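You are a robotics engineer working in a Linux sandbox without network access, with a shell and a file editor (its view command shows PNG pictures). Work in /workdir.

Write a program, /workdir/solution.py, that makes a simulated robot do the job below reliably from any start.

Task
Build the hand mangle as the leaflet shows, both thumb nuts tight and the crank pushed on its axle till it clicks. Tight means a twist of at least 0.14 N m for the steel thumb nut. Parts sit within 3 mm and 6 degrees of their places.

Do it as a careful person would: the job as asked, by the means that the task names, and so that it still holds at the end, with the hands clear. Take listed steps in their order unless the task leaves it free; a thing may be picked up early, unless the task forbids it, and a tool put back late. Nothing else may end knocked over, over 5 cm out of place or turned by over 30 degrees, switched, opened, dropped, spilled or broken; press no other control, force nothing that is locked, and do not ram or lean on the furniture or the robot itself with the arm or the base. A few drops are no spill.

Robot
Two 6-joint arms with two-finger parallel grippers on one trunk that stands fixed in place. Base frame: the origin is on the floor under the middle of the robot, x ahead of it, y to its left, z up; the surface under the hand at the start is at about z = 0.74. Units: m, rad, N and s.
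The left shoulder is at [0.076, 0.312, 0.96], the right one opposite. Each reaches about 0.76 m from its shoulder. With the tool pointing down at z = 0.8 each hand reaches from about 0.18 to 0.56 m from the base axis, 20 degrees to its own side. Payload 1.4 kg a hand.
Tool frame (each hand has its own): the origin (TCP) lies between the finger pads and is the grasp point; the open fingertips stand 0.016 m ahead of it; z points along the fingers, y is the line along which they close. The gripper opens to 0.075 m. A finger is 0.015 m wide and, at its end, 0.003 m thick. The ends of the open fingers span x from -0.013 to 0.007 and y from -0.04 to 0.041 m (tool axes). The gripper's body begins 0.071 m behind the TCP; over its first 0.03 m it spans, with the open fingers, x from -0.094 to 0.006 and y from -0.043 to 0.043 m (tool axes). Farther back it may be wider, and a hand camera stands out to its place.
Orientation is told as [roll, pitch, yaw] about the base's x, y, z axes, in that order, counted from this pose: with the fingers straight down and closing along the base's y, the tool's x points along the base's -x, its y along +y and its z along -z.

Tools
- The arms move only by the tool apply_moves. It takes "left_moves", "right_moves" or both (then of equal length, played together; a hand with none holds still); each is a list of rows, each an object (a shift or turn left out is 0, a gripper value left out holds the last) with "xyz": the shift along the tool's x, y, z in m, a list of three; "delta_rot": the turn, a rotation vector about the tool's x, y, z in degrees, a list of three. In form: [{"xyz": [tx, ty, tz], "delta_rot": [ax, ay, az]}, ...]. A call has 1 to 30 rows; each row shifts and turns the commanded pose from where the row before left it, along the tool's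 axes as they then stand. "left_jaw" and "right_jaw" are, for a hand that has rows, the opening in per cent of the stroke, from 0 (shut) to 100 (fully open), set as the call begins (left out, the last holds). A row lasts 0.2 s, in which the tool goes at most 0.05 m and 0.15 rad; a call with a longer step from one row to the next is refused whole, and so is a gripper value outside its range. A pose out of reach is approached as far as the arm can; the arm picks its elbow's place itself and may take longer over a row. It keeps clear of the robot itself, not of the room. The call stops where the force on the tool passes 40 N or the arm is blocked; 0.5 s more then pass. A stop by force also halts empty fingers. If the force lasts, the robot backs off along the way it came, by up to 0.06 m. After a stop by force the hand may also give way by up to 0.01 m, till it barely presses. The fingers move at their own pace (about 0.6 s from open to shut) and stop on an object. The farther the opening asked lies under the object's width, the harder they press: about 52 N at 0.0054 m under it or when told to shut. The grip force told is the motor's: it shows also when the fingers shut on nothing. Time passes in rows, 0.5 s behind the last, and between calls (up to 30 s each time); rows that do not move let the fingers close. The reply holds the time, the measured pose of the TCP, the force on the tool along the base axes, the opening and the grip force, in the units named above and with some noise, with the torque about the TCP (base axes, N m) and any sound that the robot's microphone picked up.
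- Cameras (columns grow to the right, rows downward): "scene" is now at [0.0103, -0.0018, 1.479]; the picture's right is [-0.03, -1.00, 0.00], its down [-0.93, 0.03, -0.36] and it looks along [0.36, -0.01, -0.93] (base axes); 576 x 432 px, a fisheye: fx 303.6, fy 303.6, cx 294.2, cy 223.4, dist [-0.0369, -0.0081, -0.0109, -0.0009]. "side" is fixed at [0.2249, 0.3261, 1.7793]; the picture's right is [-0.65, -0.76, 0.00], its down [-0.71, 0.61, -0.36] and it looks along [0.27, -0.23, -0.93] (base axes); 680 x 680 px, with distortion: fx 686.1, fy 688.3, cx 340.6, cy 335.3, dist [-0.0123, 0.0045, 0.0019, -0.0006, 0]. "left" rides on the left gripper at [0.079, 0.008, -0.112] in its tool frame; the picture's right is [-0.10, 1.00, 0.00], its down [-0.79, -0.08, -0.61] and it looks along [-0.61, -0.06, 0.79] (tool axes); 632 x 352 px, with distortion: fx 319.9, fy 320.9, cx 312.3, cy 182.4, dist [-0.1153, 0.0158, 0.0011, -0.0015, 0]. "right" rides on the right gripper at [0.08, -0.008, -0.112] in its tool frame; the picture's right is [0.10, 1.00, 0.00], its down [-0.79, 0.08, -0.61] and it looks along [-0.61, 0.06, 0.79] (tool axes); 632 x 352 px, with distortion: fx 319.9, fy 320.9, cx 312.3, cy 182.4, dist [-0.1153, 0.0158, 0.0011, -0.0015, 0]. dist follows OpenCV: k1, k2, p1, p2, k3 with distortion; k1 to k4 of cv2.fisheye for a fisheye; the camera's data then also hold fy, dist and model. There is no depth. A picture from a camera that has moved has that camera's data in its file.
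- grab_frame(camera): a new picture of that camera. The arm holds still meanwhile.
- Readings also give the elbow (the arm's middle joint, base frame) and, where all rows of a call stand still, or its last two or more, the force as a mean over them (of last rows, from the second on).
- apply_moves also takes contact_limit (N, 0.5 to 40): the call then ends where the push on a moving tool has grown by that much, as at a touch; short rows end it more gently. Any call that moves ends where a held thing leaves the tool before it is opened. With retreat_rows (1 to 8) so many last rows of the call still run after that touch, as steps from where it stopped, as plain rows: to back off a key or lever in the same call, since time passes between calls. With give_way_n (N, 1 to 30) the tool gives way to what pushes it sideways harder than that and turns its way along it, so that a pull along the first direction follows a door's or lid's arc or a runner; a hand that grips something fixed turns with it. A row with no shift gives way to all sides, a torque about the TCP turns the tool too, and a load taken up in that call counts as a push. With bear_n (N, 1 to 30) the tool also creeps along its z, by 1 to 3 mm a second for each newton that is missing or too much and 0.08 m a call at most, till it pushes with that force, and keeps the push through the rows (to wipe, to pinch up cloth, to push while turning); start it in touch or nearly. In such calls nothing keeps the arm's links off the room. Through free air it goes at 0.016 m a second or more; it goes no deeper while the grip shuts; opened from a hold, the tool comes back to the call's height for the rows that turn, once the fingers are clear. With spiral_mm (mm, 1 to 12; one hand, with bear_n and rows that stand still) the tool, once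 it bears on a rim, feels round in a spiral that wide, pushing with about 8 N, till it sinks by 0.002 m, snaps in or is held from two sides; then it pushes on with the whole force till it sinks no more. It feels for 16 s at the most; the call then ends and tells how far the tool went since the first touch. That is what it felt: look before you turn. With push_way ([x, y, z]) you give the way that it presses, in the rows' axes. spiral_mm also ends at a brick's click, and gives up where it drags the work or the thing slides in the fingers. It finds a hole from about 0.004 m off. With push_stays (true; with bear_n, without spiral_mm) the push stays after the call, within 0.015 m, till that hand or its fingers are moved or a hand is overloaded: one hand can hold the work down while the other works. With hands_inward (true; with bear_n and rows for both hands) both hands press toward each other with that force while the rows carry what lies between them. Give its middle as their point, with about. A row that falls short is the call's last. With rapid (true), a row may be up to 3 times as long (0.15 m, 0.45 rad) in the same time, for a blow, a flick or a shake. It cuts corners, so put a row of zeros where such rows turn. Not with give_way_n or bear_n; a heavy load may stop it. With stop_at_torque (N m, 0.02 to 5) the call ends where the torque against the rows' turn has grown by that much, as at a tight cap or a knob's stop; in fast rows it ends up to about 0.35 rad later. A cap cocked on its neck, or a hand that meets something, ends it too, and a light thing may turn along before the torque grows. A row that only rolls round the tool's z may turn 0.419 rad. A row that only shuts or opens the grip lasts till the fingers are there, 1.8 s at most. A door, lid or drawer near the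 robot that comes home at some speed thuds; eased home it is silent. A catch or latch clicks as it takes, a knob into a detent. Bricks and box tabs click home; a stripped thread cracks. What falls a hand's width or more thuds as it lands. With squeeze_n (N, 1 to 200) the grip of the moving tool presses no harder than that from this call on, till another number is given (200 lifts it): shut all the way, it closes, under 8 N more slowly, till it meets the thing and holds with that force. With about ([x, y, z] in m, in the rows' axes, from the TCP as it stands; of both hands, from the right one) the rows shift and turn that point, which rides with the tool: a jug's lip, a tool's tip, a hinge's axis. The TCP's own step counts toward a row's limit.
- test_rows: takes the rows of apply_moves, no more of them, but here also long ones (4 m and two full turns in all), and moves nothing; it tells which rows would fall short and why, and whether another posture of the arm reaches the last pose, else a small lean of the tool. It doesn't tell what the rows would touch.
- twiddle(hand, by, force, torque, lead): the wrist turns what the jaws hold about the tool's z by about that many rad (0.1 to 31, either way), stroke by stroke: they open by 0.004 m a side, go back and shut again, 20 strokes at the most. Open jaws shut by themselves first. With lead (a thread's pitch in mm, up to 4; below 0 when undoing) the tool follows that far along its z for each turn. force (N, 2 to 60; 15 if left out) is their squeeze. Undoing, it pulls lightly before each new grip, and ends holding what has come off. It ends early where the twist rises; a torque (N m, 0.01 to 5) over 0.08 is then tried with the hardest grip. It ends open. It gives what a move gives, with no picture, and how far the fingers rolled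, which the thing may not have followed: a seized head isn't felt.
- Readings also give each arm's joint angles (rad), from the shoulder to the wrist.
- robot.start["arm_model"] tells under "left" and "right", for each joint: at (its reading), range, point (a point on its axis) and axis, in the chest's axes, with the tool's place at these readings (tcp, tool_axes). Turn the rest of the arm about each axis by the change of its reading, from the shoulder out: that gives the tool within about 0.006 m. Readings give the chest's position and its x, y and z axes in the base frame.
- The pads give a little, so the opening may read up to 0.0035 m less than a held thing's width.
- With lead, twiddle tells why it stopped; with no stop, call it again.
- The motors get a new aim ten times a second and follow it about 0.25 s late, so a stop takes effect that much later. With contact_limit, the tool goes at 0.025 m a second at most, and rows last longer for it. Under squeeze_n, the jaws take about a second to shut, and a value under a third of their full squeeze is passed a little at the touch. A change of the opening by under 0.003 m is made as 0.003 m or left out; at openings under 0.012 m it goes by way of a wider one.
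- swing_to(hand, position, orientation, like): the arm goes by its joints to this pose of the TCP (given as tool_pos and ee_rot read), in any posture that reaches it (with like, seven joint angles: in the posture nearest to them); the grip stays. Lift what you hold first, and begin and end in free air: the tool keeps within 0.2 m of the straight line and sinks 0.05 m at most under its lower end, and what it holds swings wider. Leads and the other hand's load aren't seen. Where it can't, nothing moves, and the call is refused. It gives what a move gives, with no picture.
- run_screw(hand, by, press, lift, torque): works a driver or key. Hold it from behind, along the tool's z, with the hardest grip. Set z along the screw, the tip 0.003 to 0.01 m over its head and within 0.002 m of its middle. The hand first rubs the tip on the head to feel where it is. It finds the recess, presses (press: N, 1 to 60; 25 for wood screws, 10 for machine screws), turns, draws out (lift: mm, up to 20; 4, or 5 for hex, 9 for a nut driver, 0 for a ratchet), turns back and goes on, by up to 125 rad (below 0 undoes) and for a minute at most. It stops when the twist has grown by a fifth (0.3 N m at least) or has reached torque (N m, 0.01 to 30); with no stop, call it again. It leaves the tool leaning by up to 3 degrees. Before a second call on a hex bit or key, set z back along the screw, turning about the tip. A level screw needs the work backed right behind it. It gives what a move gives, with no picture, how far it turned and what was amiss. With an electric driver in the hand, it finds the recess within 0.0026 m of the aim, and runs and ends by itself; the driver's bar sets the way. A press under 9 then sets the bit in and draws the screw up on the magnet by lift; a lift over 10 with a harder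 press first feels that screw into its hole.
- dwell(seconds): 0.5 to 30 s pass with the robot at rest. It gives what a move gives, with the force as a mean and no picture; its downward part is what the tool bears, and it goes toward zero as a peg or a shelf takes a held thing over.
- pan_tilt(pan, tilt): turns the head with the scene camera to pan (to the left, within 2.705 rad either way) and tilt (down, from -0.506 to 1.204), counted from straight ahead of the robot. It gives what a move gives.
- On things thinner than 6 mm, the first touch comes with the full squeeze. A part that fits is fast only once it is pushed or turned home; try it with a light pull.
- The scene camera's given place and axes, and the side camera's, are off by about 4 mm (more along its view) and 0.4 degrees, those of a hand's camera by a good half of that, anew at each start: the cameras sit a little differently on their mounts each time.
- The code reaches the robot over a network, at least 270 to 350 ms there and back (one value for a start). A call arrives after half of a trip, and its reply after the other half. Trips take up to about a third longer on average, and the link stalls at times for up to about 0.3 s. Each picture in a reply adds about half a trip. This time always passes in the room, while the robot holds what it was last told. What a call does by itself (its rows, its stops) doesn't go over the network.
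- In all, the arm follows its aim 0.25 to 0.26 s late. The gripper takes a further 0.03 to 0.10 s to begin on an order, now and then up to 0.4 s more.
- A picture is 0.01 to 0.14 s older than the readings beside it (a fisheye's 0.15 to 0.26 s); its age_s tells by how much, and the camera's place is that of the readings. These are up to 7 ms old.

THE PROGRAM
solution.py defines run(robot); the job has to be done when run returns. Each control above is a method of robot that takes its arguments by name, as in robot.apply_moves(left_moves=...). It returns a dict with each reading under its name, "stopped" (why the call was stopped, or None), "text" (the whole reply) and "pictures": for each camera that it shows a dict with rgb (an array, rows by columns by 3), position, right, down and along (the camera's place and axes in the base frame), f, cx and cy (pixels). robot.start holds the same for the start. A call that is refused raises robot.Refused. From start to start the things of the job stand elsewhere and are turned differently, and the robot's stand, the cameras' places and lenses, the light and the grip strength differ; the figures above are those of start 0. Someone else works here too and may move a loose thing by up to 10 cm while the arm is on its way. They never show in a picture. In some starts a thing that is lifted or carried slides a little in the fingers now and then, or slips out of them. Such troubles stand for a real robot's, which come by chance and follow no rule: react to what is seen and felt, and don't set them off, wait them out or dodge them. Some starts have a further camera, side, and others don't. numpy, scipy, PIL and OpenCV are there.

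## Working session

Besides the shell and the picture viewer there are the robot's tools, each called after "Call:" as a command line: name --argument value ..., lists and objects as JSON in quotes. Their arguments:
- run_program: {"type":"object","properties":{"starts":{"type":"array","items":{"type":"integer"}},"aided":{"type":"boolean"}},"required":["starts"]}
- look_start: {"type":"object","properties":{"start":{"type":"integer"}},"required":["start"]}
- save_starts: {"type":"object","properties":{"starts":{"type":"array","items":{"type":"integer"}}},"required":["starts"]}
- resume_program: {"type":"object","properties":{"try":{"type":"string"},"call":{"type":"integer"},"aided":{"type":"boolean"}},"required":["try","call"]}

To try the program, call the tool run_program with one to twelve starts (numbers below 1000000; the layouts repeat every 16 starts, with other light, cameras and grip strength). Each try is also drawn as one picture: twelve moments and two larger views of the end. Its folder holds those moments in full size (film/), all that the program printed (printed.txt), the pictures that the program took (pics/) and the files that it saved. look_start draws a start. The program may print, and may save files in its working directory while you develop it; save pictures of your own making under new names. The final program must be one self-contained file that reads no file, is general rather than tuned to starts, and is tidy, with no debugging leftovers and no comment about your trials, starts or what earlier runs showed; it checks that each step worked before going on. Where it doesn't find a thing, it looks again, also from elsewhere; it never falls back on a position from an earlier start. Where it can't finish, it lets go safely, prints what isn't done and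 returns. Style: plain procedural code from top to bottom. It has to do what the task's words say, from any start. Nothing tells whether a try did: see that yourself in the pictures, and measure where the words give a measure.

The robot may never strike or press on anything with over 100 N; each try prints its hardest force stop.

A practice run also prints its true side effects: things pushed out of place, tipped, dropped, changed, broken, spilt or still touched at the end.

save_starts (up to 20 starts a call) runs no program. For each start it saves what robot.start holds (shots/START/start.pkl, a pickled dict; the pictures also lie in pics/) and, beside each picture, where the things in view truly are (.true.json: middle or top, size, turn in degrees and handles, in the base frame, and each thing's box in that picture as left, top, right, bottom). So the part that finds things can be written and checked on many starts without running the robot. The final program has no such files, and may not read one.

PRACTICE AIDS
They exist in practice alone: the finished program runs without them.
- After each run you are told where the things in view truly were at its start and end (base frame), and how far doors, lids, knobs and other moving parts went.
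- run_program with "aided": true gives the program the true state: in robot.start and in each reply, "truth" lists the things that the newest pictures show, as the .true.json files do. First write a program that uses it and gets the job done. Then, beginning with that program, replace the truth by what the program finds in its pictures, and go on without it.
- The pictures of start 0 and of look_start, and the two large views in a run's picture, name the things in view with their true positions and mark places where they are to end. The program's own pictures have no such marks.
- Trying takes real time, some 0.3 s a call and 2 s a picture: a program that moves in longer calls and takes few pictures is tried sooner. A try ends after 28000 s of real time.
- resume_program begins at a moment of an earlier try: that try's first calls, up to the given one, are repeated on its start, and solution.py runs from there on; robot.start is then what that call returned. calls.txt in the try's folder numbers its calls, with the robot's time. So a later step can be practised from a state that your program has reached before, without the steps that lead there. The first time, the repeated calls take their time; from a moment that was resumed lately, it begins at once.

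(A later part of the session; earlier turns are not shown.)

Call:
run_program --starts '[32,34,35,36,37,39,41,42,43,44,45,47]' --aided true

```text
start 32: the program ran to its end; ended at 4303 s after 1446 calls; force stops 0; side effects: none; picture: runs/018_start32/film.png
truly, at the start (base frame, m): drip pan middle [0.595, -0.265, 0.76], turned 0.0 degrees; side frame middle [0.65, 0.265, 0.798], turned 0.0 degrees; lower bearing middle [0.524, 0.233, 0.76], turned 48.0 degrees; upper bearing middle [0.369, 0.231, 0.765], turned -175.0 degrees; rubber buffer middle [0.493, 0.109, 0.759], turned -171.0 degrees; side frame middle [0.575, 0.265, 0.798], turned 0.0 degrees; lower bearing middle [0.348, 0.11, 0.76], turned -114.0 degrees; upper bearing middle [0.441, 0.283, 0.765], turned 85.0 degrees; rubber buffer middle [0.464, -0.029, 0.759], turned 147.0 degrees; lower roller middle [0.53, 0.411, 0.768], turned -90.0 degrees; upper roller middle [0.519, 0.347, 0.768], turned -90.0 degrees; pressure bar middle [0.405, 0.06, 0.766], turned -90.0 degrees; feed apron middle [0.595, -0.185, 0.779], turned 0.0 degrees; steel thumb nut middle [0.384, -0.148, 0.759], turned 179.0 degrees; steel thumb nut middle [0.464, -0.326, 0.751], turned -114.0 degrees; mangle crank middle [0.458, -0.17, 0.763], turned -90.0 degrees
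truly, at the end (base frame, m): drip pan middle [0.427, 0.034, 0.785], turned 84.0 degrees; side frame middle [0.417, -0.065, 0.82], turned 84.0 degrees; lower bearing middle [0.417, -0.064, 0.804], turned 84.0 degrees; upper bearing middle [0.417, -0.065, 0.865], turned 84.0 degrees; rubber buffer middle [0.436, 0.128, 0.88], turned -157.0 degrees; side frame middle [0.436, 0.129, 0.82], turned -96.0 degrees; lower bearing middle [0.436, 0.129, 0.804], turned -96.0 degrees; upper bearing middle [0.436, 0.128, 0.865], turned 84.0 degrees; rubber buffer middle [0.417, -0.065, 0.879], turned 115.0 degrees; lower roller middle [0.427, 0.032, 0.815], turned 174.0 degrees; upper roller middle [0.425, 0.02, 0.849], turned -6.0 degrees; pressure bar middle [0.427, 0.031, 0.895], turned -95.0 degrees; feed apron middle [0.27, -0.121, 0.779], turned -5.0 degrees; steel thumb nut middle [0.349, -0.158, 0.762], turned -131.0 degrees; steel thumb nut middle [0.453, 0.127, 0.915], turned -78.0 degrees; mangle crank middle [0.267, -0.194, 0.763], turned -95.0 degrees
time up 13

start 34: the program ran to its end; ended at 2750 s after 1104 calls; force stops 0; side effects: none; picture: runs/018_start34/film.png
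truly, at the start (base frame, m): drip pan middle [0.689, -0.38, 0.76], turned -26.0 degrees; side frame middle [0.65, 0.165, 0.798], turned 0.0 degrees; lower bearing middle [0.334, 0.143, 0.755], turned -99.0 degrees; upper bearing middle [0.329, -0.043, 0.758], turned 8.0 degrees; rubber buffer middle [0.477, 0.081, 0.759], turned -118.0 degrees; side frame middle [0.575, 0.165, 0.798], turned 0.0 degrees; lower bearing middle [0.355, 0.223, 0.76], turned -58.0 degrees; upper bearing middle [0.332, -0.092, 0.759], turned 53.0 degrees; rubber buffer middle [0.536, -0.414, 0.759], turned -135.0 degrees; lower roller middle [0.53, 0.311, 0.768], turned -90.0 degrees; upper roller middle [0.519, 0.247, 0.768], turned -90.0 degrees; pressure bar middle [0.405, -0.04, 0.766], turned -90.0 degrees; feed apron middle [0.595, -0.285, 0.779], turned 0.0 degrees; steel thumb nut middle [0.405, -0.342, 0.759], turned 61.0 degrees; steel thumb nut middle [0.328, -0.31, 0.752], turned 94.0 degrees; mangle crank middle [0.458, -0.27, 0.763], turned -90.0 degrees
truly, at the end (base frame, m): drip pan middle [0.581, -0.027, 0.782], turned 90.0 degrees; side frame middle [0.581, -0.124, 0.82], turned 90.0 degrees; lower bearing middle [0.581, -0.124, 0.804], turned 90.0 degrees; upper bearing middle [0.58, -0.124, 0.865], turned -90.0 degrees; rubber buffer middle [0.58, 0.071, 0.879], turned -112.0 degrees; side frame middle [0.581, 0.07, 0.82], turned -90.0 degrees; lower bearing middle [0.581, 0.071, 0.804], turned -90.0 degrees; upper bearing middle [0.58, 0.071, 0.865], turned 90.0 degrees; rubber buffer middle [0.58, -0.125, 0.878], turned -53.0 degrees; lower roller middle [0.581, -0.026, 0.815], turned 180.0 degrees; upper roller middle [0.581, -0.037, 0.849], turned 0.0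 degrees; pressure bar middle [0.581, -0.027, 0.893], turned -89.0 degrees; feed apron middle [0.526, -0.028, 0.801], turned 90.0 degrees; steel thumb nut middle [0.598, 0.07, 0.909], turned -121.0 degrees; steel thumb nut middle [0.564, -0.124, 0.909], turned -24.0 degrees; mangle crank middle [0.581, -0.177, 0.819], turned 0.0 degrees
The mangle is built.

start 35: the program ran to its end; ended at 2295 s after 943 calls; force stops 0; side effects: none; picture: runs/018_start35/film.png
truly, at the start (base frame, m): drip pan middle [0.511, -0.351, 0.76], turned 99.0 degrees; side frame middle [0.6, 0.215, 0.798], turned 0.0 degrees; lower bearing middle [0.485, 0.204, 0.76], turned 82.0 degrees; upper bearing middle [0.422, 0.239, 0.765], turned -62.0 degrees; rubber buffer middle [0.296, 0.078, 0.759], turned 68.0 degrees; side frame middle [0.525, 0.215, 0.798], turned 0.0 degrees; lower bearing middle [0.312, 0.323, 0.76], turned -64.0 degrees; upper bearing middle [0.438, 0.067, 0.765], turned -130.0 degrees; rubber buffer middle [0.266, -0.149, 0.748], turned 68.0 degrees; lower roller middle [0.48, 0.361, 0.768], turned -90.0 degrees; upper roller middle [0.469, 0.297, 0.768], turned -90.0 degrees; pressure bar middle [0.355, 0.01, 0.766], turned -90.0 degrees; feed apron middle [0.642, -0.292, 0.779], turned 41.0 degrees; steel thumb nut middle [0.391, -0.349, 0.759], turned 50.0 degrees; steel thumb nut middle [0.47, -0.156, 0.759], turned -5.0 degrees; mangle crank middle [0.408, -0.22, 0.763], turned -90.0 degrees
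truly, at the end (base frame, m): drip pan middle [0.538, 0.018, 0.782], turned -91.0 degrees; side frame middle [0.535, -0.077, 0.82], turned 88.0 degrees; lower bearing middle [0.535, -0.077, 0.804], turned 88.0 degrees; upper bearing middle [0.54, 0.118, 0.865], turned -92.0 degrees; rubber buffer middle [0.541, 0.117, 0.877], turned 129.0 degrees; side frame middle [0.54, 0.117, 0.82], turned -92.0 degrees; lower bearing middle [0.54, 0.117, 0.804], turned -92.0 degrees; upper bearing middle [0.535, -0.077, 0.865], turned -92.0 degrees; rubber buffer middle [0.536, -0.077, 0.877], turned 32.0 degrees; lower roller middle [0.538, 0.02, 0.815], turned 178.0 degrees; upper roller middle [0.536, 0.01, 0.849], turned -2.0 degrees; pressure bar middle [0.538, 0.02, 0.892], turned -92.0 degrees; feed apron middle [0.483, 0.021, 0.801], turned 88.0 degrees; steel thumb nut middle [0.518, -0.076, 0.909], turned 163.0 degrees; steel thumb nut middle [0.558, 0.117, 0.909], turned 3.0 degrees; mangle crank middle [0.534, -0.13, 0.819], turned -1.0 degrees
The mangle is built.

start 36: the program ran to its end; ended at 3706 s after 1290 calls; force stops 1, the hardest at 46 N; side effects: none; picture: runs/018_start36/film.png
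truly, at the start (base frame, m): drip pan middle [0.631, -0.392, 0.76], turned -172.0 degrees; side frame middle [0.6, 0.165, 0.798], turned 0.0 degrees; lower bearing middle [0.284, 0.057, 0.755], turned 144.0 degrees; upper bearing middle [0.313, 0.237, 0.765], turned 82.0 degrees; rubber buffer middle [0.428, -0.126, 0.759], turned 101.0 degrees; side frame middle [0.525, 0.165, 0.798], turned 0.0 degrees; lower bearing middle [0.426, 0.042, 0.76], turned 31.0 degrees; upper bearing middle [0.445, 0.198, 0.765], turned -170.0 degrees; rubber buffer middle [0.43, -0.429, 0.748], turned -16.0 degrees; lower roller middle [0.48, 0.311, 0.768], turned -90.0 degrees; upper roller middle [0.469, 0.247, 0.768], turned -90.0 degrees; pressure bar middle [0.355, -0.04, 0.766], turned -90.0 degrees; feed apron middle [0.624, -0.266, 0.779], turned 89.0 degrees; steel thumb nut middle [0.492, -0.188, 0.759], turned 94.0 degrees; steel thumb nut middle [0.297, -0.197, 0.759], turned 129.0 degrees; mangle crank middle [0.408, -0.27, 0.763], turned -90.0 degrees
truly, at the end (base frame, m): drip pan middle [0.423, 0.027, 0.782], turned -96.0 degrees; side frame middle [0.412, -0.071, 0.82], turned 84.0 degrees; lower bearing middle [0.412, -0.071, 0.804], turned 84.0 degrees; upper bearing middle [0.433, 0.123, 0.865], turned 84.0 degrees; rubber buffer middle [0.433, 0.123, 0.877], turned 168.0 degrees; side frame middle [0.433, 0.123, 0.82], turned -96.0 degrees; lower bearing middle [0.433, 0.123, 0.804], turned 84.0 degrees; upper bearing middle [0.412, -0.071, 0.865], turned -96.0 degrees; rubber buffer middle [0.413, -0.07, 0.877], turned 119.0 degrees; lower roller middle [0.422, 0.025, 0.815], turned 174.0 degrees; upper roller middle [0.422, 0.016, 0.849], turned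 -6.0 degrees; pressure bar middle [0.423, 0.027, 0.892], turned -96.0 degrees; feed apron middle [0.48, -0.215, 0.759], turned 84.0 degrees; steel thumb nut middle [0.451, 0.121, 0.909], turned 140.0 degrees; steel thumb nut middle [0.396, -0.069, 0.909], turned 142.0 degrees; mangle crank middle [0.261, -0.198, 0.763], turned -96.0 degrees
time up 14

start 37: the program ran to its end; ended at 2422 s after 949 calls; force stops 0; side effects: none; picture: runs/018_start37/film.png
truly, at the start (base frame, m): drip pan middle [0.607, -0.343, 0.76], turned 1.0 degrees; side frame middle [0.6, 0.215, 0.798], turned 0.0 degrees; lower bearing middle [0.393, 0.151, 0.76], turned 9.0 degrees; upper bearing middle [0.368, 0.224, 0.765], turned -7.0 degrees; rubber buffer middle [0.275, -0.304, 0.748], turned 91.0 degrees; side frame middle [0.525, 0.215, 0.798], turned 0.0 degrees; lower bearing middle [0.297, 0.051, 0.76], turned 176.0 degrees; upper bearing middle [0.27, 0.237, 0.754], turned 26.0 degrees; rubber buffer middle [0.377, -0.302, 0.759], turned 47.0 degrees; lower roller middle [0.48, 0.361, 0.768], turned -90.0 degrees; upper roller middle [0.469, 0.297, 0.768], turned -90.0 degrees; pressure bar middle [0.355, 0.01, 0.766], turned -90.0 degrees; feed apron middle [0.545, -0.235, 0.779], turned 0.0 degrees; steel thumb nut middle [0.284, -0.104, 0.751], turned -155.0 degrees; steel thumb nut middle [0.279, -0.167, 0.752], turned -88.0 degrees; mangle crank middle [0.408, -0.22, 0.763], turned -90.0 degrees
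truly, at the end (base frame, m): drip pan middle [0.531, 0.02, 0.782], turned 90.0 degrees; side frame middle [0.531, -0.079, 0.82], turned 90.0 degrees; lower bearing middle [0.533, 0.116, 0.804], turned 90.0 degrees; upper bearing middle [0.532, 0.116, 0.865], turned 90.0 degrees; rubber buffer middle [0.532, 0.116, 0.877], turned -91.0 degrees; side frame middle [0.533, 0.115, 0.82], turned -90.0 degrees; lower bearing middle [0.532, -0.079, 0.804], turned 90.0 degrees; upper bearing middle [0.532, -0.079, 0.865], turned 90.0 degrees; rubber buffer middle [0.532, -0.08, 0.879], turned -23.0 degrees; lower roller middle [0.532, 0.018, 0.815], turned 180.0 degrees; upper roller middle [0.531, 0.008, 0.849], turned 0.0 degrees; pressure bar middle [0.532, 0.018, 0.893], turned -90.0 degrees; feed apron middle [0.477, 0.018, 0.801], turned 89.0 degrees; steel thumb nut middle [0.514, -0.079, 0.909], turned 52.0 degrees; steel thumb nut middle [0.55, 0.115, 0.909], turned -169.0 degrees; mangle crank middle [0.532, -0.132, 0.819], turned 0.0 degrees
The mangle is built.

start 39: the program ran to its end; ended at 3371 s after 1457 calls; force stops 0; side effects: none; picture: runs/018_start39/film.png
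truly, at the start (base frame, m): drip pan middle [0.545, -0.315, 0.76], turned 0.0 degrees; side frame middle [0.6, 0.215, 0.798], turned 0.0 degrees; lower bearing middle [0.415, 0.108, 0.76], turned -150.0 degrees; upper bearing middle [0.413, 0.063, 0.765], turned 91.0 degrees; rubber buffer middle [0.395, -0.128, 0.759], turned -1.0 degrees; side frame middle [0.525, 0.215, 0.798], turned 0.0 degrees; lower bearing middle [0.348, 0.195, 0.76], turned 12.0 degrees; upper bearing middle [0.298, -0.038, 0.765], turned -26.0 degrees; rubber buffer middle [0.341, -0.251, 0.759], turned 14.0 degrees; lower roller middle [0.48, 0.361, 0.768], turned -90.0 degrees; upper roller middle [0.469, 0.297, 0.768], turned -90.0 degrees; pressure bar middle [0.355, 0.01, 0.766], turned -90.0 degrees; feed apron middle [0.545, -0.235, 0.779], turned 0.0 degrees; steel thumb nut middle [0.381, -0.358, 0.759], turned 159.0 degrees; steel thumb nut middle [0.48, -0.183, 0.759], turned -69.0 degrees; mangle crank middle [0.408, -0.22, 0.763], turned -90.0 degrees
truly, at the end (base frame, m): drip pan middle [0.526, 0.018, 0.782], turned 88.0 degrees; side frame middle [0.528, 0.116, 0.82], turned -91.0 degrees; lower bearing middle [0.527, 0.116, 0.804], turned -91.0 degrees; upper bearing middle [0.527, 0.116, 0.865], turned 89.0 degrees; rubber buffer middle [0.525, 0.116, 0.879], turned 60.0 degrees; side frame middle [0.524, -0.078, 0.82], turned 89.0 degrees; lower bearing middle [0.524, -0.078, 0.804], turned -91.0 degrees; upper bearing middle [0.525, -0.078, 0.865], turned -90.0 degrees; rubber buffer middle [0.318, -0.25, 0.759], turned 13.0 degrees; lower roller middle [0.525, 0.018, 0.815], turned 179.0 degrees; upper roller middle [0.526, 0.008, 0.849], turned -1.0 degrees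; pressure bar middle [0.336, 0.011, 0.766], turned -91.0 degrees; feed apron middle [0.389, 0.221, 0.764], turned -38.0 degrees; steel thumb nut middle [0.384, -0.326, 0.759], turned 107.0 degrees; steel thumb nut middle [0.458, -0.184, 0.759], turned -70.0 degrees; mangle crank middle [0.386, -0.22, 0.763], turned -91.0 degrees
Not done: putting in the buffer failed; the steps after it are not done.

start 41: the program ran to its end; ended at 2346 s after 940 calls; force stops 0; side effects: none; picture: runs/018_start41/film.png
truly, at the start (base frame, m): drip pan middle [0.514, -0.315, 0.76], turned -4.0 degrees; side frame middle [0.6, 0.215, 0.798], turned 0.0 degrees; lower bearing middle [0.31, 0.305, 0.76], turned -108.0 degrees; upper bearing middle [0.286, 0.18, 0.759], turned -90.0 degrees; rubber buffer middle [0.429, 0.055, 0.759], turned 114.0 degrees; side frame middle [0.525, 0.215, 0.798], turned 0.0 degrees; lower bearing middle [0.484, 0.209, 0.76], turned -121.0 degrees; upper bearing middle [0.296, 0.255, 0.765], turned -160.0 degrees; rubber buffer middle [0.279, -0.097, 0.748], turned -115.0 degrees; lower roller middle [0.48, 0.361, 0.768], turned -90.0 degrees; upper roller middle [0.469, 0.297, 0.768], turned -90.0 degrees; pressure bar middle [0.355, 0.01, 0.766], turned -90.0 degrees; feed apron middle [0.545, -0.235, 0.779], turned 0.0 degrees; steel thumb nut middle [0.433, -0.081, 0.759], turned -38.0 degrees; steel thumb nut middle [0.279, -0.352, 0.748], turned 99.0 degrees; mangle crank middle [0.408, -0.22, 0.763], turned -90.0 degrees
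truly, at the end (base frame, m): drip pan middle [0.527, 0.017, 0.782], turned 89.0 degrees; side frame middle [0.524, -0.079, 0.82], turned 88.0 degrees; lower bearing middle [0.529, 0.115, 0.804], turned -91.0 degrees; upper bearing middle [0.524, -0.08, 0.865], turned -91.0 degrees; rubber buffer middle [0.524, -0.08, 0.879], turned 67.0 degrees; side frame middle [0.529, 0.115, 0.82], turned -91.0 degrees; lower bearing middle [0.524, -0.079, 0.804], turned -91.0 degrees; rubber buffer middle [0.529, 0.115, 0.879], turned 21.0 degrees; lower roller middle [0.527, 0.018, 0.815], turned 179.0 degrees; upper roller middle [0.525, 0.008, 0.849], turned -2.0 degrees; pressure bar middle [0.527, 0.018, 0.894], turned -91.0 degrees; feed apron middle [0.472, 0.018, 0.801], turned 88.0 degrees; steel thumb nut middle [0.546, 0.114, 0.909], turned 0.0 degrees; steel thumb nut middle [0.507, -0.079, 0.909], turned 67.0 degrees; mangle crank middle [0.523, -0.133, 0.819], turned -1.0 degrees; yellow t-shirt middle [0.567, -0.596, 0.766], its own corners (two of the hem, then the upper outer ends) [[0.585, -0.604, 0.741], [0.551, -0.546, 0.741], [0.529, -0.509, 0.745], [0.633, -0.669, 0.741]], the middle of its top edge [0.566, -0.481, 0.741], 24% lying open
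The mangle is built.

start 42: the program ran to its end; ended at 3449 s after 1266 calls; force stops 0; side effects: none; picture: runs/018_start42/film.png
truly, at the start (base frame, m): drip pan middle [0.565, -0.347, 0.76], turned 35.0 degrees; side frame middle [0.6, 0.215, 0.798], turned 0.0 degrees; lower bearing middle [0.435, -0.007, 0.76], turned 6.0 degrees; upper bearing middle [0.301, 0.137, 0.765], turned 3.0 degrees; rubber buffer middle [0.28, -0.071, 0.749], turned 97.0 degrees; side frame middle [0.525, 0.215, 0.798], turned 0.0 degrees; lower bearing middle [0.31, 0.328, 0.76], turned 13.0 degrees; upper bearing middle [0.299, -0.145, 0.765], turned 6.0 degrees; rubber buffer middle [0.275, 0.049, 0.748], turned 142.0 degrees; lower roller middle [0.48, 0.361, 0.768], turned -90.0 degrees; upper roller middle [0.469, 0.297, 0.768], turned -90.0 degrees; pressure bar middle [0.355, 0.01, 0.766], turned -90.0 degrees; feed apron middle [0.545, -0.235, 0.779], turned 0.0 degrees; steel thumb nut middle [0.282, -0.266, 0.751], turned 52.0 degrees; steel thumb nut middle [0.394, -0.329, 0.759], turned 18.0 degrees; mangle crank middle [0.408, -0.22, 0.763], turned -90.0 degrees
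truly, at the end (base frame, m): drip pan middle [0.524, 0.021, 0.782], turned 89.0 degrees; side frame middle [0.522, -0.078, 0.82], turned 89.0 degrees; lower bearing middle [0.523, -0.078, 0.804], turned -91.0 degrees; upper bearing middle [0.526, 0.115, 0.865], turned -91.0 degrees; side frame middle [0.526, 0.116, 0.82], turned -91.0 degrees; lower bearing middle [0.526, 0.116, 0.804], turned -91.0 degrees; upper bearing middle [0.522, -0.078, 0.865], turned -91.0 degrees; rubber buffer middle [0.522, -0.078, 0.877], turned -178.0 degrees; lower roller middle [0.524, 0.019, 0.815], turned 179.0 degrees; upper roller middle [0.523, 0.007, 0.849], turned -1.0 degrees; pressure bar middle [0.525, 0.018, 0.893], turned -91.0 degrees; feed apron middle [0.393, 0.209, 0.764], turned -2.0 degrees; steel thumb nut middle [0.543, 0.116, 0.909], turned 63.0 degrees; steel thumb nut middle [0.505, -0.078, 0.909], turned -26.0 degrees; mangle crank middle [0.384, -0.219, 0.763], turned -91.0 degrees; yellow t-shirt middle [0.567, -0.596, 0.766], its own corners (two of the hem, then the upper outer ends) [[0.585, -0.604, 0.741], [0.551, -0.546, 0.741], [0.529, -0.509, 0.745], [0.633, -0.669, 0.741]], the middle of its top edge [0.566, -0.481, 0.741], 24% lying open
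Not done: putting in the apron failed; the steps after it are not done.

start 43: the program ran to its end; ended at 3630 s after 1277 calls; force stops 0; side effects: none; picture: runs/018_start43/film.png
truly, at the start (base frame, m): drip pan middle [0.548, -0.405, 0.76], turned -76.0 degrees; side frame middle [0.6, 0.165, 0.798], turned 0.0 degrees; lower bearing middle [0.483, 0.182, 0.76], turned 18.0 degrees; upper bearing middle [0.276, 0.143, 0.758], turned -133.0 degrees; rubber buffer middle [0.404, -0.359, 0.759], turned -2.0 degrees; side frame middle [0.525, 0.165, 0.798], turned 0.0 degrees; lower bearing middle [0.279, 0.007, 0.749], turned 6.0 degrees; upper bearing middle [0.437, 0.002, 0.765], turned -131.0 degrees; rubber buffer middle [0.284, -0.125, 0.748], turned -145.0 degrees; lower roller middle [0.48, 0.311, 0.768], turned -90.0 degrees; upper roller middle [0.469, 0.247, 0.768], turned -90.0 degrees; pressure bar middle [0.355, -0.04, 0.766], turned -90.0 degrees; feed apron middle [0.545, -0.285, 0.779], turned 0.0 degrees; steel thumb nut middle [0.281, -0.323, 0.751], turned 100.0 degrees; steel thumb nut middle [0.41, -0.151, 0.759], turned 166.0 degrees; mangle crank middle [0.408, -0.27, 0.763], turned -90.0 degrees
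truly, at the end (base frame, m): drip pan middle [0.425, 0.022, 0.782], turned 84.0 degrees; side frame middle [0.415, -0.074, 0.82], turned 84.0 degrees; lower bearing middle [0.434, 0.12, 0.804], turned 84.0 degrees; upper bearing middle [0.433, 0.12, 0.865], turned 84.0 degrees; rubber buffer middle [0.414, -0.074, 0.879], turned 61.0 degrees; side frame middle [0.433, 0.12, 0.82], turned -96.0 degrees; lower bearing middle [0.415, -0.074, 0.804], turned -96.0 degrees; upper bearing middle [0.414, -0.074, 0.865], turned -96.0 degrees; rubber buffer middle [0.432, 0.12, 0.878], turned 105.0 degrees; lower roller middle [0.424, 0.022, 0.815], turned 174.0 degrees; upper roller middle [0.423, 0.013, 0.849], turned -6.0 degrees; pressure bar middle [0.424, 0.022, 0.894], turned -96.0 degrees; feed apron middle [0.277, -0.145, 0.775], turned -4.0 degrees; steel thumb nut middle [0.397, -0.072, 0.909], turned -8.0 degrees; steel thumb nut middle [0.452, 0.117, 0.909], turned -167.0 degrees; mangle crank middle [0.263, -0.202, 0.763], turned -96.0 degrees
time up 14

start 44: the program ran to its end; ended at 4307 s after 1449 calls; force stops 0; side effects: none; picture: runs/018_start44/film.png
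truly, at the start (base frame, m): drip pan middle [0.637, -0.307, 0.76], turned -125.0 degrees; side frame middle [0.65, 0.265, 0.798], turned 0.0 degrees; lower bearing middle [0.349, 0.26, 0.76], turned -99.0 degrees; upper bearing middle [0.331, 0.126, 0.759], turned -142.0 degrees; rubber buffer middle [0.462, 0.166, 0.759], turned -99.0 degrees; side frame middle [0.575, 0.265, 0.798], turned 0.0 degrees; lower bearing middle [0.397, 0.249, 0.76], turned -58.0 degrees; upper bearing middle [0.346, 0.011, 0.765], turned 174.0 degrees; rubber buffer middle [0.423, -0.33, 0.749], turned -162.0 degrees; lower roller middle [0.53, 0.411, 0.768], turned -90.0 degrees; upper roller middle [0.519, 0.347, 0.768], turned -90.0 degrees; pressure bar middle [0.405, 0.06, 0.766], turned -90.0 degrees; feed apron middle [0.595, -0.185, 0.779], turned 0.0 degrees; steel thumb nut middle [0.382, -0.275, 0.759], turned 170.0 degrees; steel thumb nut middle [0.452, -0.278, 0.759], turned 120.0 degrees; mangle crank middle [0.458, -0.17, 0.763], turned -90.0 degrees
truly, at the end (base frame, m): drip pan middle [0.432, 0.026, 0.782], turned -96.0 degrees; side frame middle [0.421, -0.069, 0.82], turned 84.0 degrees; lower bearing middle [0.421, -0.069, 0.804], turned 84.0 degrees; upper bearing middle [0.441, 0.125, 0.865], turned 84.0 degrees; rubber buffer middle [0.441, 0.125, 0.879], turned -69.0 degrees; side frame middle [0.441, 0.125, 0.82], turned -96.0 degrees; lower bearing middle [0.442, 0.125, 0.804], turned -96.0 degrees; upper bearing middle [0.42, -0.069, 0.865], turned 84.0 degrees; rubber buffer middle [0.421, -0.069, 0.877], turned 122.0 degrees; lower roller middle [0.432, 0.029, 0.815], turned 174.0 degrees; upper roller middle [0.429, 0.015, 0.849], turned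 -6.0 degrees; pressure bar middle [0.432, 0.027, 0.893], turned -96.0 degrees; feed apron middle [0.307, -0.057, 0.779], turned 84.0 degrees; steel thumb nut middle [0.459, 0.122, 0.915], turned 86.0 degrees; steel thumb nut middle [0.404, -0.067, 0.915], turned -150.0 degrees; mangle crank middle [0.27, -0.196, 0.763], turned -96.0 degrees
time up 13

start 45: the program ran to its end; ended at 3558 s after 1244 calls; force stops 0; side effects: none; picture: runs/018_start45/film.png
truly, at the start (base frame, m): drip pan middle [0.555, -0.279, 0.76], turned -166.0 degrees; side frame middle [0.6, 0.265, 0.798], turned 0.0 degrees; lower bearing middle [0.431, 0.089, 0.76], turned -85.0 degrees; upper bearing middle [0.386, 0.293, 0.765], turned -149.0 degrees; rubber buffer middle [0.306, -0.184, 0.759], turned 18.0 degrees; side frame middle [0.525, 0.265, 0.798], turned 0.0 degrees; lower bearing middle [0.414, 0.022, 0.76], turned -118.0 degrees; upper bearing middle [0.282, 0.116, 0.759], turned 148.0 degrees; rubber buffer middle [0.448, -0.102, 0.759], turned -16.0 degrees; lower roller middle [0.48, 0.411, 0.768], turned -90.0 degrees; upper roller middle [0.469, 0.347, 0.768], turned -90.0 degrees; pressure bar middle [0.355, 0.06, 0.766], turned -90.0 degrees; feed apron middle [0.545, -0.185, 0.779], turned 0.0 degrees; steel thumb nut middle [0.414, -0.265, 0.759], turned -71.0 degrees; steel thumb nut middle [0.338, -0.133, 0.759], turned 152.0 degrees; mangle crank middle [0.408, -0.17, 0.763], turned -90.0 degrees
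truly, at the end (base frame, m): drip pan middle [0.436, 0.032, 0.782], turned -96.0 degrees; side frame middle [0.424, -0.066, 0.82], turned 84.0 degrees; lower bearing middle [0.446, 0.128, 0.804], turned -96.0 degrees; upper bearing middle [0.446, 0.127, 0.865], turned -96.0 degrees; side frame middle [0.445, 0.127, 0.82], turned -96.0 degrees; lower bearing middle [0.425, -0.066, 0.804], turned 84.0 degrees; upper bearing middle [0.425, -0.066, 0.865], turned -96.0 degrees; rubber buffer middle [0.446, 0.126, 0.879], turned 25.0 degrees; lower roller middle [0.435, 0.03, 0.815], turned 174.0 degrees; upper roller middle [0.433, 0.02, 0.849], turned -6.0 degrees; pressure bar middle [0.436, 0.03, 0.893], turned -96.0 degrees; feed apron middle [0.331, 0.2, 0.764], turned 7.0 degrees; steel thumb nut middle [0.464, 0.125, 0.909], turned -64.0 degrees; steel thumb nut middle [0.408, -0.064, 0.909], turned 77.0 degrees; mangle crank middle [0.274, -0.193, 0.763], turned -96.0 degrees; yellow t-shirt middle [0.567, -0.546, 0.766], its own corners (two of the hem, then the upper outer ends) [[0.585, -0.554, 0.741], [0.551, -0.496, 0.741], [0.529, -0.459, 0.745], [0.633, -0.619, 0.741]], the middle of its top edge [0.566, -0.431, 0.741], 24% lying open
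time up 14

start 47: the program ran to its end; ended at 3620 s after 1363 calls; force stops 0; side effects: none; picture: runs/018_start47/film.png
truly, at the start (base frame, m): drip pan middle [0.545, -0.315, 0.76], turned 0.0 degrees; side frame middle [0.6, 0.215, 0.798], turned 0.0 degrees; lower bearing middle [0.285, 0.289, 0.756], turned -153.0 degrees; upper bearing middle [0.424, 0.068, 0.765], turned 173.0 degrees; rubber buffer middle [0.431, -0.314, 0.759], turned -56.0 degrees; side frame middle [0.525, 0.215, 0.798], turned 0.0 degrees; lower bearing middle [0.301, 0.245, 0.76], turned -38.0 degrees; upper bearing middle [0.276, -0.009, 0.754], turned -7.0 degrees; rubber buffer middle [0.274, -0.267, 0.749], turned 61.0 degrees; lower roller middle [0.48, 0.361, 0.768], turned -90.0 degrees; upper roller middle [0.469, 0.297, 0.768], turned -90.0 degrees; pressure bar middle [0.355, 0.01, 0.766], turned -90.0 degrees; feed apron middle [0.545, -0.235, 0.779], turned 0.0 degrees; steel thumb nut middle [0.332, -0.382, 0.748], turned 109.0 degrees; steel thumb nut middle [0.375, -0.319, 0.759], turned -94.0 degrees; mangle crank middle [0.408, -0.22, 0.763], turned -90.0 degrees
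truly, at the end (base frame, m): drip pan middle [0.425, 0.026, 0.782], turned 83.0 degrees; side frame middle [0.414, -0.071, 0.82], turned 84.0 degrees; lower bearing middle [0.414, -0.07, 0.804], turned 84.0 degrees; upper bearing middle [0.435, 0.122, 0.864], turned -96.0 degrees; rubber buffer middle [0.413, -0.071, 0.878], turned -126.0 degrees; side frame middle [0.435, 0.122, 0.82], turned -96.0 degrees; lower bearing middle [0.435, 0.123, 0.804], turned -96.0 degrees; upper bearing middle [0.414, -0.071, 0.865], turned -96.0 degrees; rubber buffer middle [0.435, 0.122, 0.879], turned 60.0 degrees; lower roller middle [0.424, 0.026, 0.815], turned 174.0 degrees; upper roller middle [0.424, 0.013, 0.849], turned -6.0 degrees; pressure bar middle [0.425, 0.027, 0.894], turned -96.0 degrees; feed apron middle [0.311, 0.217, 0.764], turned 8.0 degrees; steel thumb nut middle [0.453, 0.121, 0.909], turned -17.0 degrees; steel thumb nut middle [0.398, -0.068, 0.909], turned -77.0 degrees; mangle crank middle [0.263, -0.199, 0.763], turned -96.0 degrees
time up 14
```

```bash
cd /workdir; ls; wc -l src/*.py
```

```text
__pycache__
dev
mk
pics
runs
shots
solution.py
src
start0
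v
   154 src/a_geometry.py
   174 src/b_shapes.py
   167 src/c_belief.py
   359 src/d_seeing.py
   355 src/d_spotting.py
   403 src/e_moving.py
   305 src/f_planning.py
    62 src/g_start.py
   194 src/h_handling.py
    77 src/i_pressing.py
    97 src/i_screwing.py
   298 src/j_building.py
    60 src/k_run.py
  2705 total
```

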